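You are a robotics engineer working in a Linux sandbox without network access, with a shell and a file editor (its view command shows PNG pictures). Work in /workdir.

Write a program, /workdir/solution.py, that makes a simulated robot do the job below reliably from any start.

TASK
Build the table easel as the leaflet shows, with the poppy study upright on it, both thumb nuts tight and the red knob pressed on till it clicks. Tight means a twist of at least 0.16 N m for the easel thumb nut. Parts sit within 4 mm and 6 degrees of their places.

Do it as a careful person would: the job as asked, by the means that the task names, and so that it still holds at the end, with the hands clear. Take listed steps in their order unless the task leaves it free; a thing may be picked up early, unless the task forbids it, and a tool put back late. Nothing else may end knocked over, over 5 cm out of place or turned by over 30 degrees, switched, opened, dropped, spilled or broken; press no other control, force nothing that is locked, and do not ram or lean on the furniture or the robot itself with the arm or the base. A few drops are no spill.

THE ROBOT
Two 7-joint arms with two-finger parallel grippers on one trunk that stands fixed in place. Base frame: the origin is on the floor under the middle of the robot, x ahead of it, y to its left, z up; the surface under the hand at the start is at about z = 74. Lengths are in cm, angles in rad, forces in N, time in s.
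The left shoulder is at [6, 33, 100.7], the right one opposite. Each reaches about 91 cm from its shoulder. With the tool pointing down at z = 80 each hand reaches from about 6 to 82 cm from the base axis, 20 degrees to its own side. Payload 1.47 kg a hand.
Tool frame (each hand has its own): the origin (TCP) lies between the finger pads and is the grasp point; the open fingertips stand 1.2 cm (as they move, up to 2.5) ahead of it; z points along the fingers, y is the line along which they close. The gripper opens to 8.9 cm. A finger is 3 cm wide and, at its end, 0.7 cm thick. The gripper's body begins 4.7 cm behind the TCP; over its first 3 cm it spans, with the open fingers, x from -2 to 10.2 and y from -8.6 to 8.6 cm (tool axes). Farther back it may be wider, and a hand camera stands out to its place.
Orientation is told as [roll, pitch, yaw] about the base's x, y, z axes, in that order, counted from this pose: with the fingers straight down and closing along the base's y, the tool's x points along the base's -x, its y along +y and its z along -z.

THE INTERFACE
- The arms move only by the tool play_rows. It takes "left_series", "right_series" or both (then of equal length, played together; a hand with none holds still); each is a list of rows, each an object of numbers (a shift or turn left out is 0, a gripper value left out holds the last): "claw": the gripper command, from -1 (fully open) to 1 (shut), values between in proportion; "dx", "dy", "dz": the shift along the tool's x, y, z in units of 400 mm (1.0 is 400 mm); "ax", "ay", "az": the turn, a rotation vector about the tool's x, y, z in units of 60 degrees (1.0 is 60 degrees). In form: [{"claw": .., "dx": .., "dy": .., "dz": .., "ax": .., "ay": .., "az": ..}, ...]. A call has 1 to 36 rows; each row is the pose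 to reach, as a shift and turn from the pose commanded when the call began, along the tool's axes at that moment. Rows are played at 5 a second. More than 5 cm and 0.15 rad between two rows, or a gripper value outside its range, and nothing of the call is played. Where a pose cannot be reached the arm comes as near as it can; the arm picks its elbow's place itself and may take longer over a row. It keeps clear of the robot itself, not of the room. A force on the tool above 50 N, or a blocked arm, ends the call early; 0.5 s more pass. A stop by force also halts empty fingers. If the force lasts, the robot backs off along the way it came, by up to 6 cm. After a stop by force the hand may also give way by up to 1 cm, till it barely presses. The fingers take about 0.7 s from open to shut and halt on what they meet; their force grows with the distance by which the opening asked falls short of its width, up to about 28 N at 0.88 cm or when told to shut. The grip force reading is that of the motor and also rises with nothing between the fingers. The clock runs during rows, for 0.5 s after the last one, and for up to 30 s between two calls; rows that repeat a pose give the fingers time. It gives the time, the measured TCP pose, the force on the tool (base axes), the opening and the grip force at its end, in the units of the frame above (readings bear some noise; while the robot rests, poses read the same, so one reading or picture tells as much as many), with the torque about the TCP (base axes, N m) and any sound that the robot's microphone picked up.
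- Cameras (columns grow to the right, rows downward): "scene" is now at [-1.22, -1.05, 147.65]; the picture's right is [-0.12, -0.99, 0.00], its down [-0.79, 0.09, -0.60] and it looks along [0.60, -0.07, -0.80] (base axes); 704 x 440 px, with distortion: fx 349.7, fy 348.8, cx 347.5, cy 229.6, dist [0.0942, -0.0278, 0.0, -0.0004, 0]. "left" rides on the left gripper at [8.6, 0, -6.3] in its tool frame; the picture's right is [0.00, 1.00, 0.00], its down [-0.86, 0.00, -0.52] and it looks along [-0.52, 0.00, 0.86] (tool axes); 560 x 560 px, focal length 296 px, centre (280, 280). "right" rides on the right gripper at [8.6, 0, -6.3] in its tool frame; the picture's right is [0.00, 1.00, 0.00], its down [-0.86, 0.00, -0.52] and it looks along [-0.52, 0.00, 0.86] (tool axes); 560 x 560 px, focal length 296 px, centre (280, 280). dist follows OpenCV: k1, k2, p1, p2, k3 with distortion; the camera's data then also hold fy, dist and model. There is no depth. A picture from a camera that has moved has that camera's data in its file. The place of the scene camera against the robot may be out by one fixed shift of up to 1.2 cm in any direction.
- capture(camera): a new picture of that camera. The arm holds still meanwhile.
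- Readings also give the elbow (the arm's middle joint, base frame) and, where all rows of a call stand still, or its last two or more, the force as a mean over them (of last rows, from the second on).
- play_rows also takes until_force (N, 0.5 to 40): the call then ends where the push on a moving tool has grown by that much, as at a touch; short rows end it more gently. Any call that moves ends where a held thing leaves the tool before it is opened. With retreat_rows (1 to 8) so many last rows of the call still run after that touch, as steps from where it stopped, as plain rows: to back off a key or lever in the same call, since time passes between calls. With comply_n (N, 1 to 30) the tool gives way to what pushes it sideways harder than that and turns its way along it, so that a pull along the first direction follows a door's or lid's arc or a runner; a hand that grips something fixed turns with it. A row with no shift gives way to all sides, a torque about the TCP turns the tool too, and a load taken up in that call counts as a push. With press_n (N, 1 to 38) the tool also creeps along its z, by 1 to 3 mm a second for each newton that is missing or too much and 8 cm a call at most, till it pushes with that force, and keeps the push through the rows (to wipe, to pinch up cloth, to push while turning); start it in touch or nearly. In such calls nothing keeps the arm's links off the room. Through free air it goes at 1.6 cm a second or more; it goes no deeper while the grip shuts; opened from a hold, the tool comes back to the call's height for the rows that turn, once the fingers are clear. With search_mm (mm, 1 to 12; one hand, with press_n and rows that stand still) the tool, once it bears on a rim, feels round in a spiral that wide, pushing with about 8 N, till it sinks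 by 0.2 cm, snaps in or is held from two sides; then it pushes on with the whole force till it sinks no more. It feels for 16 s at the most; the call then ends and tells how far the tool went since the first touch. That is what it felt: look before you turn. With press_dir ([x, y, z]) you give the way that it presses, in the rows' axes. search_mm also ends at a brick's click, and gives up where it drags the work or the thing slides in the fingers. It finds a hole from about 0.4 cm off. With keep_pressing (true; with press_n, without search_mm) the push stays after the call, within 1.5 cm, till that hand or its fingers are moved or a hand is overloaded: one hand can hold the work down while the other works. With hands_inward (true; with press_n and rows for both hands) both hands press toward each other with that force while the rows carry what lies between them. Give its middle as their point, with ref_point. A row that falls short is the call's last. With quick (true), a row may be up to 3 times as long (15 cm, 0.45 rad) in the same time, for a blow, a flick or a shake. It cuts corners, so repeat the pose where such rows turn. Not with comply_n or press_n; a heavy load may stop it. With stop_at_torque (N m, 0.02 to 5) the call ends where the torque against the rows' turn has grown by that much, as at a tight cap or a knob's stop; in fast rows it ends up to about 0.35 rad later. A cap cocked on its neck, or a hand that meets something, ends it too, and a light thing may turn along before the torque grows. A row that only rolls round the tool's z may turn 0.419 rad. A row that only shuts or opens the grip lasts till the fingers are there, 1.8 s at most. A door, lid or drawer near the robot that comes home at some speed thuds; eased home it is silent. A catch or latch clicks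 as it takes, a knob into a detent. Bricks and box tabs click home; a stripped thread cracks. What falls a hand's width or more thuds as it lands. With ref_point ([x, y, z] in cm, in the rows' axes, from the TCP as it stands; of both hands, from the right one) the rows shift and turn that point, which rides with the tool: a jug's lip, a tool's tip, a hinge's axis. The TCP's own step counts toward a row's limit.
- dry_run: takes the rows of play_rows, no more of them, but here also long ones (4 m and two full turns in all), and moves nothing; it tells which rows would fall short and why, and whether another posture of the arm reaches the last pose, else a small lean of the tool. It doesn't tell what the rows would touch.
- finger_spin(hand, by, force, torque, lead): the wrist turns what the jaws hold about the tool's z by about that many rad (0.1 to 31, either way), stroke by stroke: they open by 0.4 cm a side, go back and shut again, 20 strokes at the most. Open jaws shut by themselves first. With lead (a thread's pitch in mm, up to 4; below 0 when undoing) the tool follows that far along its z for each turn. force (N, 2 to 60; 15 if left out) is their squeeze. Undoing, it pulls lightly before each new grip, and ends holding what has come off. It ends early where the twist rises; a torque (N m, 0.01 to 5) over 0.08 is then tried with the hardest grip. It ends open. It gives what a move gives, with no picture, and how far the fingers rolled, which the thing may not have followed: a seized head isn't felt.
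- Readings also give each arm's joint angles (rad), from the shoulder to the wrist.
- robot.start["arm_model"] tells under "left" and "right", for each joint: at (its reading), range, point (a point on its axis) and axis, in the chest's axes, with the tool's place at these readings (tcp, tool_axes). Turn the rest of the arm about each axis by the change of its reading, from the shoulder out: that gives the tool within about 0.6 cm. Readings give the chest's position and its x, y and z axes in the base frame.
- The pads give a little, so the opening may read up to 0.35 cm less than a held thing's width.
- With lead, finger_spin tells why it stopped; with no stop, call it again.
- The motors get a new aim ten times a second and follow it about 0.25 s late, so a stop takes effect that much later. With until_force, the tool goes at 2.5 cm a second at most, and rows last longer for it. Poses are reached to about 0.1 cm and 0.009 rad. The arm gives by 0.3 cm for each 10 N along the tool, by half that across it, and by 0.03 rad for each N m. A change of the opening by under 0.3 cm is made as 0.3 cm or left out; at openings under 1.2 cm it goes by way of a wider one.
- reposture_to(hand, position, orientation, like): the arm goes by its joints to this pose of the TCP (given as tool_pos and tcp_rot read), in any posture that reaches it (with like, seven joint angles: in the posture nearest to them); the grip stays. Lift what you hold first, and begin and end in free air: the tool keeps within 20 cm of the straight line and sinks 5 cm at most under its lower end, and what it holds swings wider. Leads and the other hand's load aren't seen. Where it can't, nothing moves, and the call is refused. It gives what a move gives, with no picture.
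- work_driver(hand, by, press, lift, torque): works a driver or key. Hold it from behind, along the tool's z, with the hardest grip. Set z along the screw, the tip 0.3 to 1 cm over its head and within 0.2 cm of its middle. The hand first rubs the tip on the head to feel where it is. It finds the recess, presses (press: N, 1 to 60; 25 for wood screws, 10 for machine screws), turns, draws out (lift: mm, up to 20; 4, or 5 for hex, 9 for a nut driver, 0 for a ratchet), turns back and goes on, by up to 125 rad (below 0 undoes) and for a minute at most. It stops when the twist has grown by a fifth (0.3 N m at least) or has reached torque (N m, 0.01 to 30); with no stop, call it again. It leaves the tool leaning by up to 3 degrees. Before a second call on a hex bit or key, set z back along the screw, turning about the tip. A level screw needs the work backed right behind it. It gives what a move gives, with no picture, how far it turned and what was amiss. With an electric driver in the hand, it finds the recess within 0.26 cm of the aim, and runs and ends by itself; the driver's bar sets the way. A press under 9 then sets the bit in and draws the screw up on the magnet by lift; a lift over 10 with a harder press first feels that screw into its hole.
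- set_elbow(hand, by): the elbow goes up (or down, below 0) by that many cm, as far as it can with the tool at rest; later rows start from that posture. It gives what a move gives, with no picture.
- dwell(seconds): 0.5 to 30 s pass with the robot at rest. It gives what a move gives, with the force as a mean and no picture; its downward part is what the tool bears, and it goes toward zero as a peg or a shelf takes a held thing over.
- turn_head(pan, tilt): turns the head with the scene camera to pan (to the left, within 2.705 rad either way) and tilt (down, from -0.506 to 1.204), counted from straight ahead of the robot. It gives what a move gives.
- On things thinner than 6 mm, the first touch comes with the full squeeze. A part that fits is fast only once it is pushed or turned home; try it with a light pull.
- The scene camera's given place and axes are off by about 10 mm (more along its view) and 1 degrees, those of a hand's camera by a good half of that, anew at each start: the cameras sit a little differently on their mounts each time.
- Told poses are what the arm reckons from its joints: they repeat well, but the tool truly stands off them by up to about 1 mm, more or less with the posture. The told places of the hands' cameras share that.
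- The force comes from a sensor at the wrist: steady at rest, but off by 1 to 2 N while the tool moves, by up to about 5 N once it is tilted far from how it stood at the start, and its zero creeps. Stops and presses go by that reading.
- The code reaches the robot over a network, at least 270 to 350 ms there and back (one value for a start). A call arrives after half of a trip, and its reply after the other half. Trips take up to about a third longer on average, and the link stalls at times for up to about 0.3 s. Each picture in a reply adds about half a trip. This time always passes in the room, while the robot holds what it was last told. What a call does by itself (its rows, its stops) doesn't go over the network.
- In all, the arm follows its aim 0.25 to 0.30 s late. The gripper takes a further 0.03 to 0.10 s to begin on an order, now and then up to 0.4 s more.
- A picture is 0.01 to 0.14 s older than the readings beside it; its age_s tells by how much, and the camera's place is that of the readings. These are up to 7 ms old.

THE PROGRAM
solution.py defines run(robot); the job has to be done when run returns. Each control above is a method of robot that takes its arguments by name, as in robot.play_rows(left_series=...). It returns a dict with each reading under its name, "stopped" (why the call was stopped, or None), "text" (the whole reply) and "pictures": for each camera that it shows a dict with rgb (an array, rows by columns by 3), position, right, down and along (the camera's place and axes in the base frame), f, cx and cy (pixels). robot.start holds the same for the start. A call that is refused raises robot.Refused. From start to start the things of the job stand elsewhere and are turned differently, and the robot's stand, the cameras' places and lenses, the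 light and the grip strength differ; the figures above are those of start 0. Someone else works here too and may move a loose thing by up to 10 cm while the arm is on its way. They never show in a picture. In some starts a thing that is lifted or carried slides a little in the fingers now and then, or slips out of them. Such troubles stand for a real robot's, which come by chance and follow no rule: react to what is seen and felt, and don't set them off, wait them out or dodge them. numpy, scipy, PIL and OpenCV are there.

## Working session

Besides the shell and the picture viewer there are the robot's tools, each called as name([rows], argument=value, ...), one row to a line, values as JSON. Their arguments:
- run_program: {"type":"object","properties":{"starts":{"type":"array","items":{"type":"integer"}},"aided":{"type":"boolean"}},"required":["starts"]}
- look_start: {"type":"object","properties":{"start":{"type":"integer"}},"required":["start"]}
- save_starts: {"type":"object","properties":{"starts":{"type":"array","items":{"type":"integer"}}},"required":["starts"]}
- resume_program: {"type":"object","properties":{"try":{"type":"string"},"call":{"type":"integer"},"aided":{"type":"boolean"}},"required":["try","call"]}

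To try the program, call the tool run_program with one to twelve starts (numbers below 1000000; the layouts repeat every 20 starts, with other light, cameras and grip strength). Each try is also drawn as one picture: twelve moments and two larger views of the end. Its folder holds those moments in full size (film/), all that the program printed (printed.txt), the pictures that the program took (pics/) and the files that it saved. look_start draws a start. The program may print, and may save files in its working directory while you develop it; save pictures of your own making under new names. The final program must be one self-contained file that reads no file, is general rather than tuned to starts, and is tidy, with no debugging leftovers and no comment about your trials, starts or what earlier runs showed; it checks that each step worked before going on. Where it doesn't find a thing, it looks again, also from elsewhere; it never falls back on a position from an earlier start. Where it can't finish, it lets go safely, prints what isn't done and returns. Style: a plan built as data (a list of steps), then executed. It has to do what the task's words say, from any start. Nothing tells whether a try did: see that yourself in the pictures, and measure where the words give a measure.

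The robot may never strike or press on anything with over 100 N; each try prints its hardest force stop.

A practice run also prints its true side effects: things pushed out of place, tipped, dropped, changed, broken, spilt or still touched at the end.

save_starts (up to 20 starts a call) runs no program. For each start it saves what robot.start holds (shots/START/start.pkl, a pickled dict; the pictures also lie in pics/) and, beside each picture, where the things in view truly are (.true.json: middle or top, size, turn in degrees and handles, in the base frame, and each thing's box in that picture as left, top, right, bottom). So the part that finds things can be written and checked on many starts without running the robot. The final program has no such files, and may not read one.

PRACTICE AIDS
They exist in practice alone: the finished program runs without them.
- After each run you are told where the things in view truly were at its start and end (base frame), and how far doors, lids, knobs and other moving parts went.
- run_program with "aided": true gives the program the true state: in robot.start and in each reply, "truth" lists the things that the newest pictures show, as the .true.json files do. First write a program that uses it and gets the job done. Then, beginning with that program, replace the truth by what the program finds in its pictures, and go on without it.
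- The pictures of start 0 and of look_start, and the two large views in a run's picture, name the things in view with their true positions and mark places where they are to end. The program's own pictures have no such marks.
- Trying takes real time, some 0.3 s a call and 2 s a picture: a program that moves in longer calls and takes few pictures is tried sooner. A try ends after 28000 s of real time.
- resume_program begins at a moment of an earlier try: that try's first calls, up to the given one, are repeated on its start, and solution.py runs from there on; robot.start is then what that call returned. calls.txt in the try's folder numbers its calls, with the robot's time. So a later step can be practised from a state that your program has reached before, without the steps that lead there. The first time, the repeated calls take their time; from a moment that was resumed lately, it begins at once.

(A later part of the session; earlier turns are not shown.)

```bash
cd /workdir; awk '$1>=322 && $1<=640' runs/023_start103/dbg.txt | grep -v "       pin" | cut -c1-150 | grep -v "measured \[\[[bstnkwclrmu]" | grep -v "\[\[pot" | grep -E "grasp|TROUBLE|in hand|regrip|missed|found|seat|off by|hand over|measured|still" | head -70;  python3 - <<'E'
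from dev import *
for r,calls in (('103',range(322,640)),):
  o=log('runs/023_start'+r); last=None
  for e in o:
    if e[0] in calls and isinstance(e[3],dict) and e[3].get('truth'):
        x=[(t['centre'],t['tilt'],t['yaw']) for t in e[3]['truth'] if ('pin' in t['name'] and t['centre'][2]<79) or 'tray' in t['name']]
        if x!=last and x: print(r,e[0],x); last=x
E
```

```text
 322  592.9 TROUBLE the pin slipped out of the fingers
 367  698.9 found again: pin [ 29.461 -23.524  75.191] [0.997 0.081 0.019] False
 367  698.9 measured [[pin [47 16 21 22 24 21 19 0 25 21 19 0 21 0 21 22 19] 0.620]] 1.000 #147
 367  698.9 measured [[pin [47 16 21 22 24 21 19 0 25 21 19 0 21 0 21 22 19] 0.620]] 3.000 #148
 367  698.9 measured [[pin [47 16 21 22 24 21 19 0 25 21 19 0 21 0 21 22 19] 0.620]] 9.000 #149
 379  742.8 measured [[pin [21 19 0 25 21 19] 0.690]] 1.000 #169
 379  742.8 measured [[pin [21 19 0 25 21 19] 0.670]] 3.000 #170
 379  742.8 measured [[pin [21 19 0 25 21 19] 0.690]] 9.000 #171
 379  742.8 measured [[pin [6 15 0 20 21 18] 0.590]] 1.000 #172
 379  742.8 measured [[pin [6 15 0 20 21 18] 0.620]] 3.000 #173
 379  742.8 measured [[pin [6 15 0 20 21 16] 0.830]] 9.000 #174
 379  742.8 grasp pin left 8 6.910 [ 29.071 -23.406  77.244]
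 384  760.1 measured [[pin [46] 0.480]] 1.000 #188
 384  760.1 measured [[pin [46] 0.520]] 3.000 #189
 384  760.1 measured [[pin [45] 0.600]] 9.000 #190
 413  829.7 found again: pin [ 29.647 -23.475  75.133] [0.974 0.174 0.144] False
 413  829.7 measured [[pin [45 13 21 21 24 21 19 0 25 21 19] 0.640]] 1.000 #197
 413  829.7 measured [[pin [45 13 21 21 24 21 19 0 25 21 19] 0.640]] 3.000 #198
 413  829.7 measured [[pin [45 13 21 21 24 21 19 0 25 21 19] 0.640]] 9.000 #199
 413  829.7 grasp pin left 8 6.920 [ 29.437 -23.957  77.396]
 417  845.2 measured [[pin [46] 0.540]] 1.000 #215
 417  845.2 measured [[pin [45] 0.600]] 3.000 #216
 417  845.2 measured [[pin [27] 0.930]] 9.000 #217
 457  945.8 found again: pin [ 29.64  -23.406  74.963] [ 0.789  0.186 -0.586] False
 457  945.8 measured [[pin [55 15 21 21 24 21 19 0 25 21 19 0 21 0 21 22 19] 0.610]] 1.000 #226
 457  945.8 measured [[pin [55 15 21 21 24 21 19 0 25 21 19 0 21 0 21 22 19] 0.620]] 3.000 #227
 457  945.8 measured [[pin [55 15 21 21 24 21 19 0 25 21 19 0 21 0 21 22 19] 0.620]] 9.000 #228
 457  945.8 grasp pin left 9 9.540 [ 27.053 -24.647  76.774]
 461  966.0 measured [[pin [52] 0.600]] 1.000 #244
 461  966.0 measured [[pin [52] 0.600]] 3.000 #245
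 461  966.0 measured [[pin [52] 0.560]] 9.000 #246
 501 1068.4 found again: pin [ 29.601 -23.386  75.016] [0.536 0.17  0.827] False
 501 1068.4 measured [[pin [51 17 21 21 24 21 19 0 25 21 19 0 21 0 21 22 19] 0.660]] 1.000 #253
 501 1068.4 measured [[pin [51 17 21 21 24 21 19 0 25 21 19 0 21 0 21 22 19] 0.650]] 3.000 #254
 501 1068.4 measured [[pin [51 17 21 21 24 21 19 0 25 21 19 0 21 0 21 22 19] 0.650]] 9.000 #255
 501 1068.4 grasp pin left 8 7.030 [ 29.069 -23.171  77.267]
 505 1088.3 measured [[pin [47] 0.510]] 1.000 #269
 505 1088.3 measured [[pin [47] 0.530]] 3.000 #270
 505 1088.3 measured [[pin [33] 0.570]] 9.000 #271
 546 1192.8 found again: pin [ 29.545 -23.462  75.194] [-0.474  0.106  0.874] False
 546 1192.8 measured [[pin [48 10 21 21 24 21 19 0 25 21 19 0 21 0 21 22 19] 0.620]] 1.000 #278
 546 1192.8 measured [[pin [48 10 21 21 24 21 19 0 25 21 19 0 21 0 21 22 19] 0.620]] 3.000 #279
 546 1192.8 measured [[pin [48 10 21 21 24 21 19 0 25 21 19 0 21 0 21 22 19] 0.620]] 9.000 #280
 546 1192.8 grasp pin left 3 6.150 [ 26.668 -25.151  77.163]
 551 1215.2 measured [[pin [50] 0.460]] 1.000 #296
 551 1215.2 measured [[pin [49] 0.470]] 3.000 #297
 551 1215.2 measured [[pin [39] 0.720]] 9.000 #298
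 551 1215.2 off by [0.388 0.100]
 554 1222.7 still there 85 0.706 #299
 557 1227.3 missed
 572 1256.6 TROUBLE the pin could not be taken up
 575 1261.6 grasp pin left 8 6.700 [ 28.769 -22.781  77.38 ]
 580 1272.6 measured [[pin [46] 0.500]] 1.000 #301
 580 1272.6 measured [[pin [46] 0.520]] 3.000 #302
 580 1272.6 measured [[pin [39] 0.590]] 9.000 #303
 608 1338.1 found again: pin [ 29.375 -22.826  75.141] [0.803 0.161 0.574] False
 608 1338.1 measured [[pin [46 16 21 21 24 21 19 0 25 22 19] 0.650]] 1.000 #310
 608 1338.1 measured [[pin [46 16 21 21 24 21 19 0 25 22 19] 0.660]] 3.000 #311
 608 1338.1 measured [[pin [46 16 21 21 24 21 19 0 25 22 19] 0.650]] 9.000 #312
 608 1338.1 grasp pin left 5 6.150 [ 26.735 -23.93   77.   ]
 612 1352.0 measured [[pin [49] 0.550]] 1.000 #326
 612 1352.0 measured [[pin [49] 0.550]] 3.000 #327
 612 1352.0 measured [[pin [42] 0.670]] 9.000 #328
 612 1352.0 off by [0.031 0.020]
 615 1358.4 still there 81 0.790 #329
 618 1362.9 missed
 634 1392.8 grasp pin left 4 6.260 [ 26.236 -24.239  77.376]
 640 1406.2 measured [[pin [44] 0.390]] 1.000 #330
 640 1406.2 measured [[pin [44] 0.770]] 3.000 #331
 640 1406.2 measured [[pin [45] 0.780]] 9.000 #332
103 322 [([32.3, -19.2, 76.0], 0, -76.0), ([29.6, -23.5, 74.9], 44, -55.0)]
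103 556 [([32.3, -19.2, 76.0], 0, -76.0), ([29.6, -23.5, 74.9], 38, -55.0)]
103 557 [([32.3, -19.2, 76.0], 0, -76.0), ([29.3, -22.9, 74.8], 55, -74.0)]
103 558 [([32.3, -19.2, 76.0], 0, -76.0), ([29.3, -22.9, 74.8], 49, -71.0)]
103 617 [([32.3, -19.2, 76.0], 0, -76.0), ([29.4, -23.0, 74.8], 52, -72.0)]
103 618 [([32.3, -19.2, 76.0], 0, -76.0), ([29.3, -22.9, 74.8], 78, -96.0)]
```

```bash
cd /workdir; python3 sh.py 023_start103 188 215 244 296 299 329 -s 1.0 2>&1 | tail -1; python3 - <<'E'
import cv2
im=cv2.imread('/workdir/v/s.png'); print(im.shape)
E
```

```text
(195, 543, 3)
```

```bash
cd /workdir; python3 sh.py 023_start103 188 215 244 296 299 329 -s 3.5 2>&1 | tail -1
```

```text
(no output)
```

View /workdir/v/s.png

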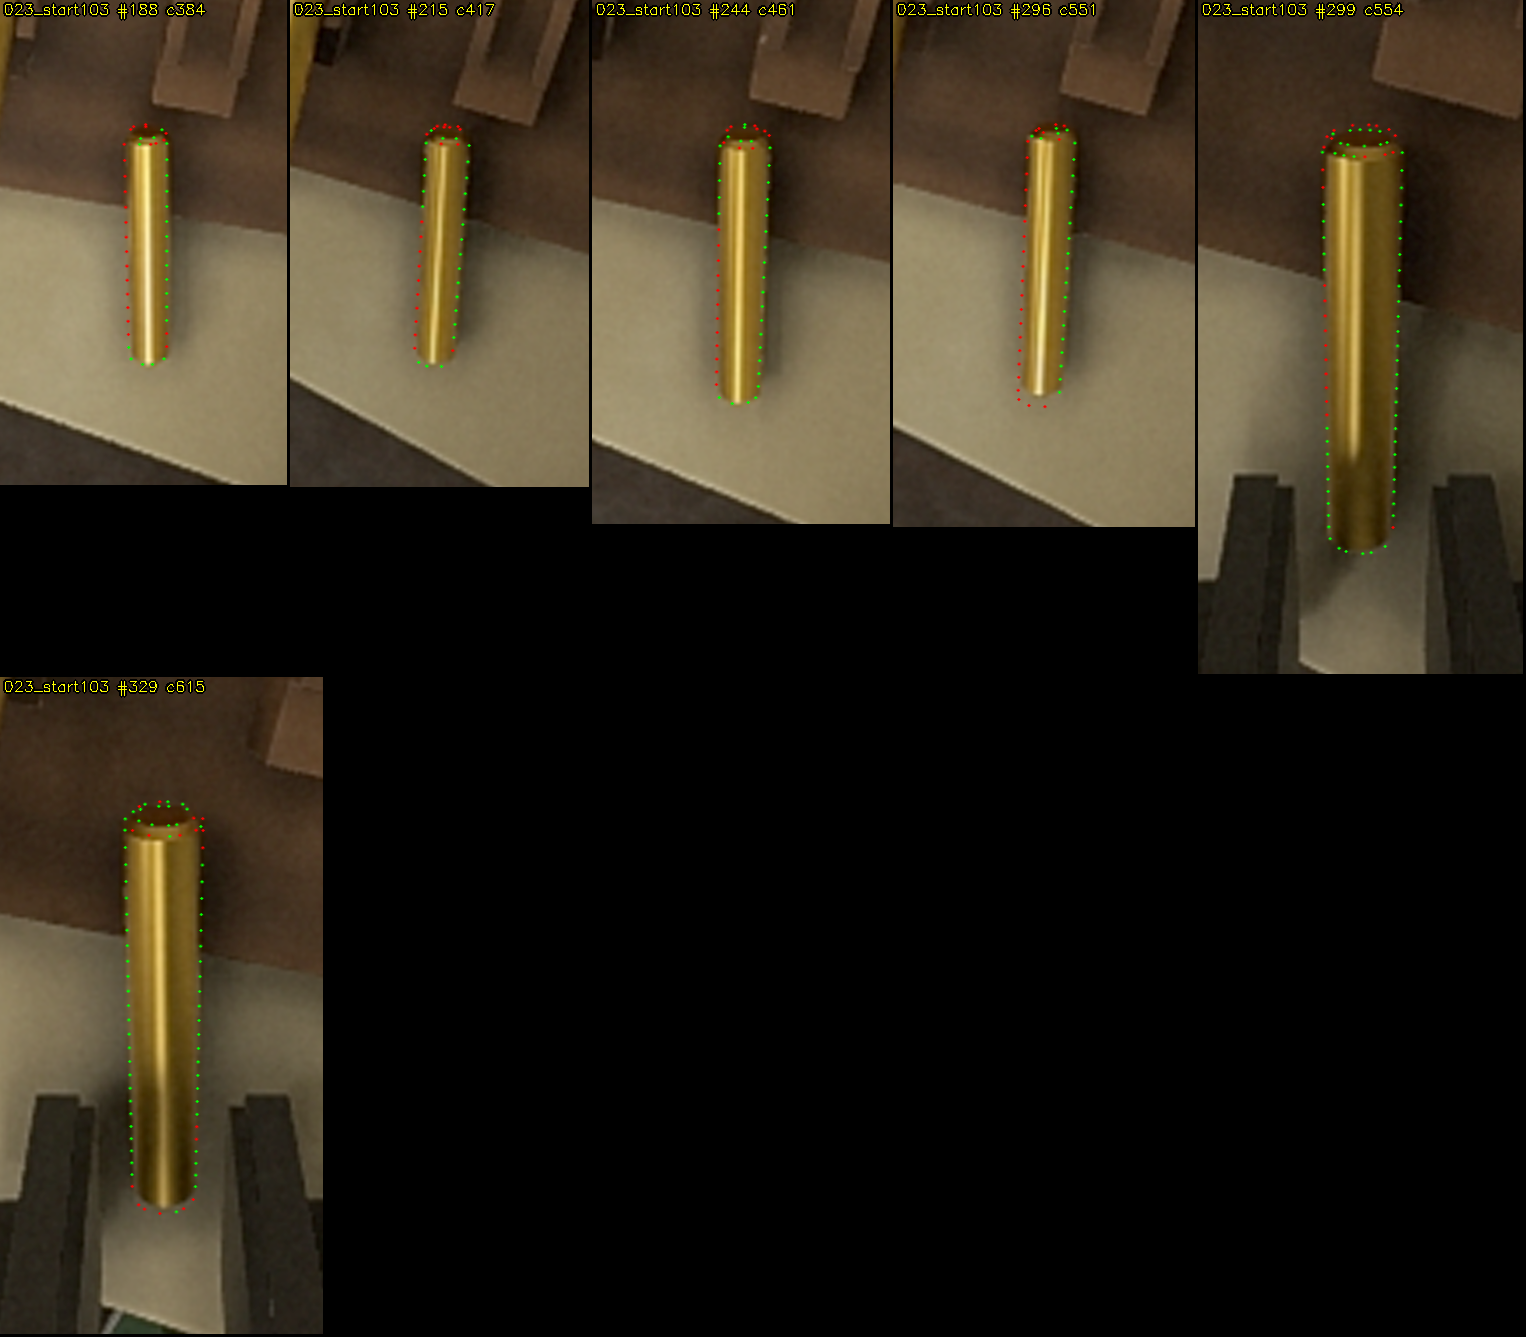

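```bash
cd /workdir; awk '($1>=552 && $1<=557)||($1>=613 && $1<=618)||($1>=640 && $1<=652)' runs/023_start103/dbg.txt | cut -c1-120,190-260; python3 - <<'E'
from dev import *
o=log('runs/023_start103')
for e in o:
    if e[0] in (553,555,556,614,616,617,642,644,645) and isinstance(e[3],dict) and 'left_tool_pos' in e[3]:
        r=e[3]; print(e[0],r['left_tool_pos'],r['left_tcp_rot'],r['left_opening'],r['left_contact_force'],(r['stopped'] or '')[:40])
E
```

```text
 552 1218.1    left play_rows None force [-0.8  0.7 -0.2] opening 1.640
 553 1222.7    left play_rows stopped in row 17 (left hand): the force on the tool changed by as much as was asked; the ot force [-0.7  0.7  0.8] opening 1.640
 554 1222.7 still there 85 0.706 #299
 555 1224.8    left play_rows stopped in row 3 (left hand): the force on the tool changed by as much as was asked; the ct force [-0.7  0.8  0.7] opening 1.640
 556 1226.1    left play_rows None force [-1.   0.   2.6] opening 0.000
 557 1227.3    left play_rows None force [-1.1  0.3  0.3] opening 1.600
 557 1227.3 missed
 613 1354.3    left play_rows None force [-0.6  0.4 -0.2] opening 1.560
 614 1358.4    left play_rows None force [-0.7  0.4 -0.1] opening 1.560
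 615 1358.4 still there 81 0.790 #329
 616 1360.4    left play_rows stopped in row 3 (left hand): the force on the tool changed by as much as was asked; the ct force [-0.7  0.5  0. ] opening 1.560
 617 1361.6    left play_rows None force [-1.   0.2  3.6] opening 0.000
 618 1362.9    left play_rows None force [-0.6  0.9  1.7] opening 1.600
 618 1362.9 missed
 640 1406.2 measured [[pin [44] 0.390]] 1.000 #330
 640 1406.2 measured [[pin [44] 0.770]] 3.000 #331
 640 1406.2 measured [[pin [45] 0.780]] 9.000 #332
 640 1406.2 off by [0.594 0.047]
 641 1408.3    left play_rows None force [-0.3  0.4 -0.3] opening 1.560
 642 1412.3    left play_rows None force [-0.6  0.5 -0.2] opening 1.560
 643 1412.3 still there 56 0.857 #333
 644 1414.2    left play_rows stopped in row 3 (left hand): the force on the tool changed by as much as was asked; the ct force [-0.5  0.6  0.1] opening 1.560
 645 1415.5    left play_rows None force [-0.5 -0.1  0.6] opening 0.000
 646 1416.7    left play_rows None force [-0.7  0.2 -0.3] opening 1.600
 646 1416.7 missed
 647 1418.3    left play_rows None force [-0.3  0.7 -0.3] opening 1.600
 648 1420.7    left reposture_to None force [-1.   0.4 -0.9] opening 1.600
 649 1422.3    left reposture_to None force [-0.5  0.9 -0.4] opening 1.600
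 650 1424.9    left reposture_to None force [-0.5  0.6  0. ] opening 1.600
 651 1426.7    right reposture_to None force [-0.7  0.9  0.4] opening 8.880
 652 1428.5    right reposture_to None force [1.4 0.  0. ] opening 8.880
553 [26.71, -25.33, 76.89] [-0.106, 0.206, -2.689] 1.64 [-0.7, 0.7, 0.8] stopped in row 17 (left hand): the force
555 [26.71, -25.34, 76.89] [-0.106, 0.206, -2.689] 1.64 [-0.7, 0.8, 0.7] stopped in row 3 (left hand): the force 
556 [26.7, -25.41, 77.01] [-0.105, 0.206, -2.689] 0.0 [-1.0, 0.0, 2.6] 
614 [26.71, -23.91, 76.98] [0.159, 0.168, -2.632] 1.56 [-0.7, 0.4, -0.1] 
616 [26.77, -23.94, 76.9] [0.159, 0.168, -2.632] 1.56 [-0.7, 0.5, 0.0] stopped in row 3 (left hand): the force 
617 [26.78, -24.04, 77.15] [0.162, 0.167, -2.632] 0.0 [-1.0, 0.2, 3.6] 
642 [25.81, -24.35, 76.95] [-0.232, -0.161, 0.56] 1.56 [-0.6, 0.5, -0.2] 
644 [25.81, -24.36, 76.92] [-0.232, -0.161, 0.56] 1.56 [-0.5, 0.6, 0.1] stopped in row 3 (left hand): the force 
645 [25.8, -24.37, 76.96] [-0.232, -0.161, 0.56] 0.0 [-0.5, -0.1, 0.6] 
```

```bash
cd /workdir; python3 - <<'E'
from ed import *
sub('i_handle.py','''        least = 0.55 if thing.carrier else max(0.78 - 0.06 * thing.misses["unclear"], 0.55)
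        if not self.scene.confirms(self.look(arm), thing, least) and not thing.carrier:
            thing.misses["unclear"] += 1
            self.relocate(thing, thing.T[:3, 3])
            return False
''','''        least = 0.55 if thing.carrier else max(0.78 - 0.17 * thing.misses["unclear"], 0.44)
        if not self.scene.confirms(self.look(arm), thing, least) and not thing.carrier:
            before = thing.T
            self.relocate(thing, before[:3, 3])
            thing.misses["unclear"] += 1 if thing.kind.like(before, thing.T, 1, 0.3) else 0.35
            return False
''')
sub('i_handle.py','''            wishes = list(itertools.product(self.arms, thing.kind.grips + thing.makeshifts))
''','''            usual = [grip for grip in thing.kind.grips if thing.level or not grip.dip]
            wishes = list(itertools.product(self.arms, usual + thing.makeshifts))
''')
E
cat > r10.py <<'E'
from rp import *
import glob
VERB[0]=0
ims=[]
for d in sorted(glob.glob('runs/023_*'))[:12]:
    R=Replay(d); B=R.state('stock'); sc=B.scene
    views=[R.view(n) for n in R.captures(0,30)][:8]
    ch=Chart(views,'table',[0],sc.boxes().grown(0.5))
    im=np.dstack([ch.share*255,ch.seen*80+sc.top*100,ch.share*255]).astype(np.uint8)
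    bare=ch.share>0.35
    def edge(ys): 
        return [round(12+0.3*np.flatnonzero(bare[:,int((y+78)/0.3)-5:int((y+78)/0.3)+5].mean(1)>0.6)[0],1) for y in ys]
    def right(xs): return [round(-78+0.3*np.r_[np.flatnonzero(bare[int((x-12)/0.3)-5:int((x-12)/0.3)+5].mean(0)>0.6),0][0],1) for x in xs]
    print(d[-8:],round(sc.near_edge,1),edge((-45,-20,0,25)),round(-78+0.3*np.flatnonzero(sc.top.any(0))[0],1),right((30,45,60,75)))
    ims.append(im[::-1,::-1])
cv2.imwrite('v/s.png',np.vstack([np.hstack(ims[k:k+4]) for k in (0,4,8)]))
E
python3 r10.py 2>&1 | sed 's/np.float64//g'
```

```text
start100 34.8 [(12.0), (34.8), (38.7), (34.8)] -78.0 [(-67.2), (-71.7), (-75.9), (-69.3)]
start101 24.9 [(20.4), (24.9), (24.9), (24.9)] -73.5 [(-67.5), (-70.2), (-75.9), (-68.7)]
start102 29.7 [(19.2), (30.0), (29.7), (29.7)] -76.8 [(-66.0), (-70.8), (-74.4), (-70.5)]
start103 24.9 [(19.5), (24.6), (24.6), (24.9)] -78.0 [(-67.5), (-71.4), (-75.3), (-78.0)]
start104 39.6 [(12.9), (39.9), (39.6), (39.6)] -78.0 [(-66.9), (-70.8), (-74.7), (-78.0)]
start105 19.8 [(19.8), (22.8), (19.8), (19.8)] -78.0 [(-69.6), (-73.8), (-77.7), (-78.0)]
start106 29.7 [(18.9), (30.0), (29.7), (29.7)] -78.0 [(-66.9), (-71.1), (-75.0), (-78.0)]
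start107 29.7 [(18.9), (29.7), (29.7), (29.7)] -78.0 [(-66.0), (-69.9), (-73.8), (-77.7)]
start108 29.7 [(18.3), (29.7), (29.7), (29.7)] -78.0 [(-67.8), (-72.3), (-76.8), (-69.9)]
start109 39.9 [(12.0), (39.9), (39.9), (39.9)] -78.0 [(-68.1), (-72.3), (-76.2), (-70.2)]
start110 29.7 [(19.5), (30.0), (30.0), (30.0)] -78.0 [(-68.1), (-72.3), (-76.5), (-69.9)]
start111 24.6 [(19.2), (24.9), (24.9), (24.6)] -76.8 [(-66.9), (-71.1), (-75.0), (-70.5)]
```

```bash
cd /workdir; ls; wc -l src/*.py; cat mk.py; cat fk.sh
```

```text
all.py
ba0.py
cal006.pkl
cal12L.npy
cal12left.npy
cal12right.npy
crop.py
d1.py
d2.py
d3.py
d4.py
d5.py
dd.py
dev.py
devrun.py
e1.py
e2.py
e3.py
e9.py
ed.py
fake.py
fdrop.py
fk.sh
geo.py
ih.py
k1.py
kin0.py
lg.sh
lib0.py
logger.py
mk.py
montage.py
mx.py
p1.py
pics
q1.py
q2.py
r1.py
r10.py
r2.py
r3.py
r4.py
r5.py
r6.py
r7.py
r8.py
r9.py
rp.py
runs
sh.py
shots
sl.sh
solution.py
src
src_016
src_019
src_020
src_022
src_023
st.py
start0
t0.py
t1.py
t2.py
t3.py
t4.py
t5.py
t6.py
t7.py
t8.py
v
w1.py
w10.py
w2.py
w3.py
w4.py
w5.py
w6.py
w7.py
w8.py
w9.py
x1.py
x2.py
x3.py
x4.py
x5.py
x6.py
x_ho.py
x_stress.py
y1.py
y2.py
y3.py
y4.py
y5.py
y6.py
z1.py
z2.py
z3.py
z4.py
z5.py
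zm.py
   194 src/a_math.py
   140 src/b_shapes.py
    30 src/c_hand.py
   286 src/d_vision.py
   233 src/e_arm.py
   317 src/f_parts.py
   445 src/g_scene.py
   266 src/h_motion.py
   336 src/i_handle.py
   641 src/j_build.py
  2888 total
"""mk.py [until] [resume state]: writes the development solution.py"""
import sys, dev
until=sys.argv[1] if len(sys.argv)>1 else ''; res=sys.argv[2] if len(sys.argv)>2 else ''
extra=open(sys.argv[3]).read() if len(sys.argv)>3 else ''
open('/workdir/solution.py','w').write(dev.source()+open('logger.py').read()+open('devrun.py').read()+f'UNTIL={until!r}\nRESUME={res and "/workdir/"+res!r}\n'+extra)
#!/bin/bash
# fake-plan layouts on both cores
cd /workdir; printf "%s\n" "$@" | xargs -P2 -I{} sh -c 'python3 fake.py {} 2>&1 | tail -3 | cut -c1-300' | sort -n
```

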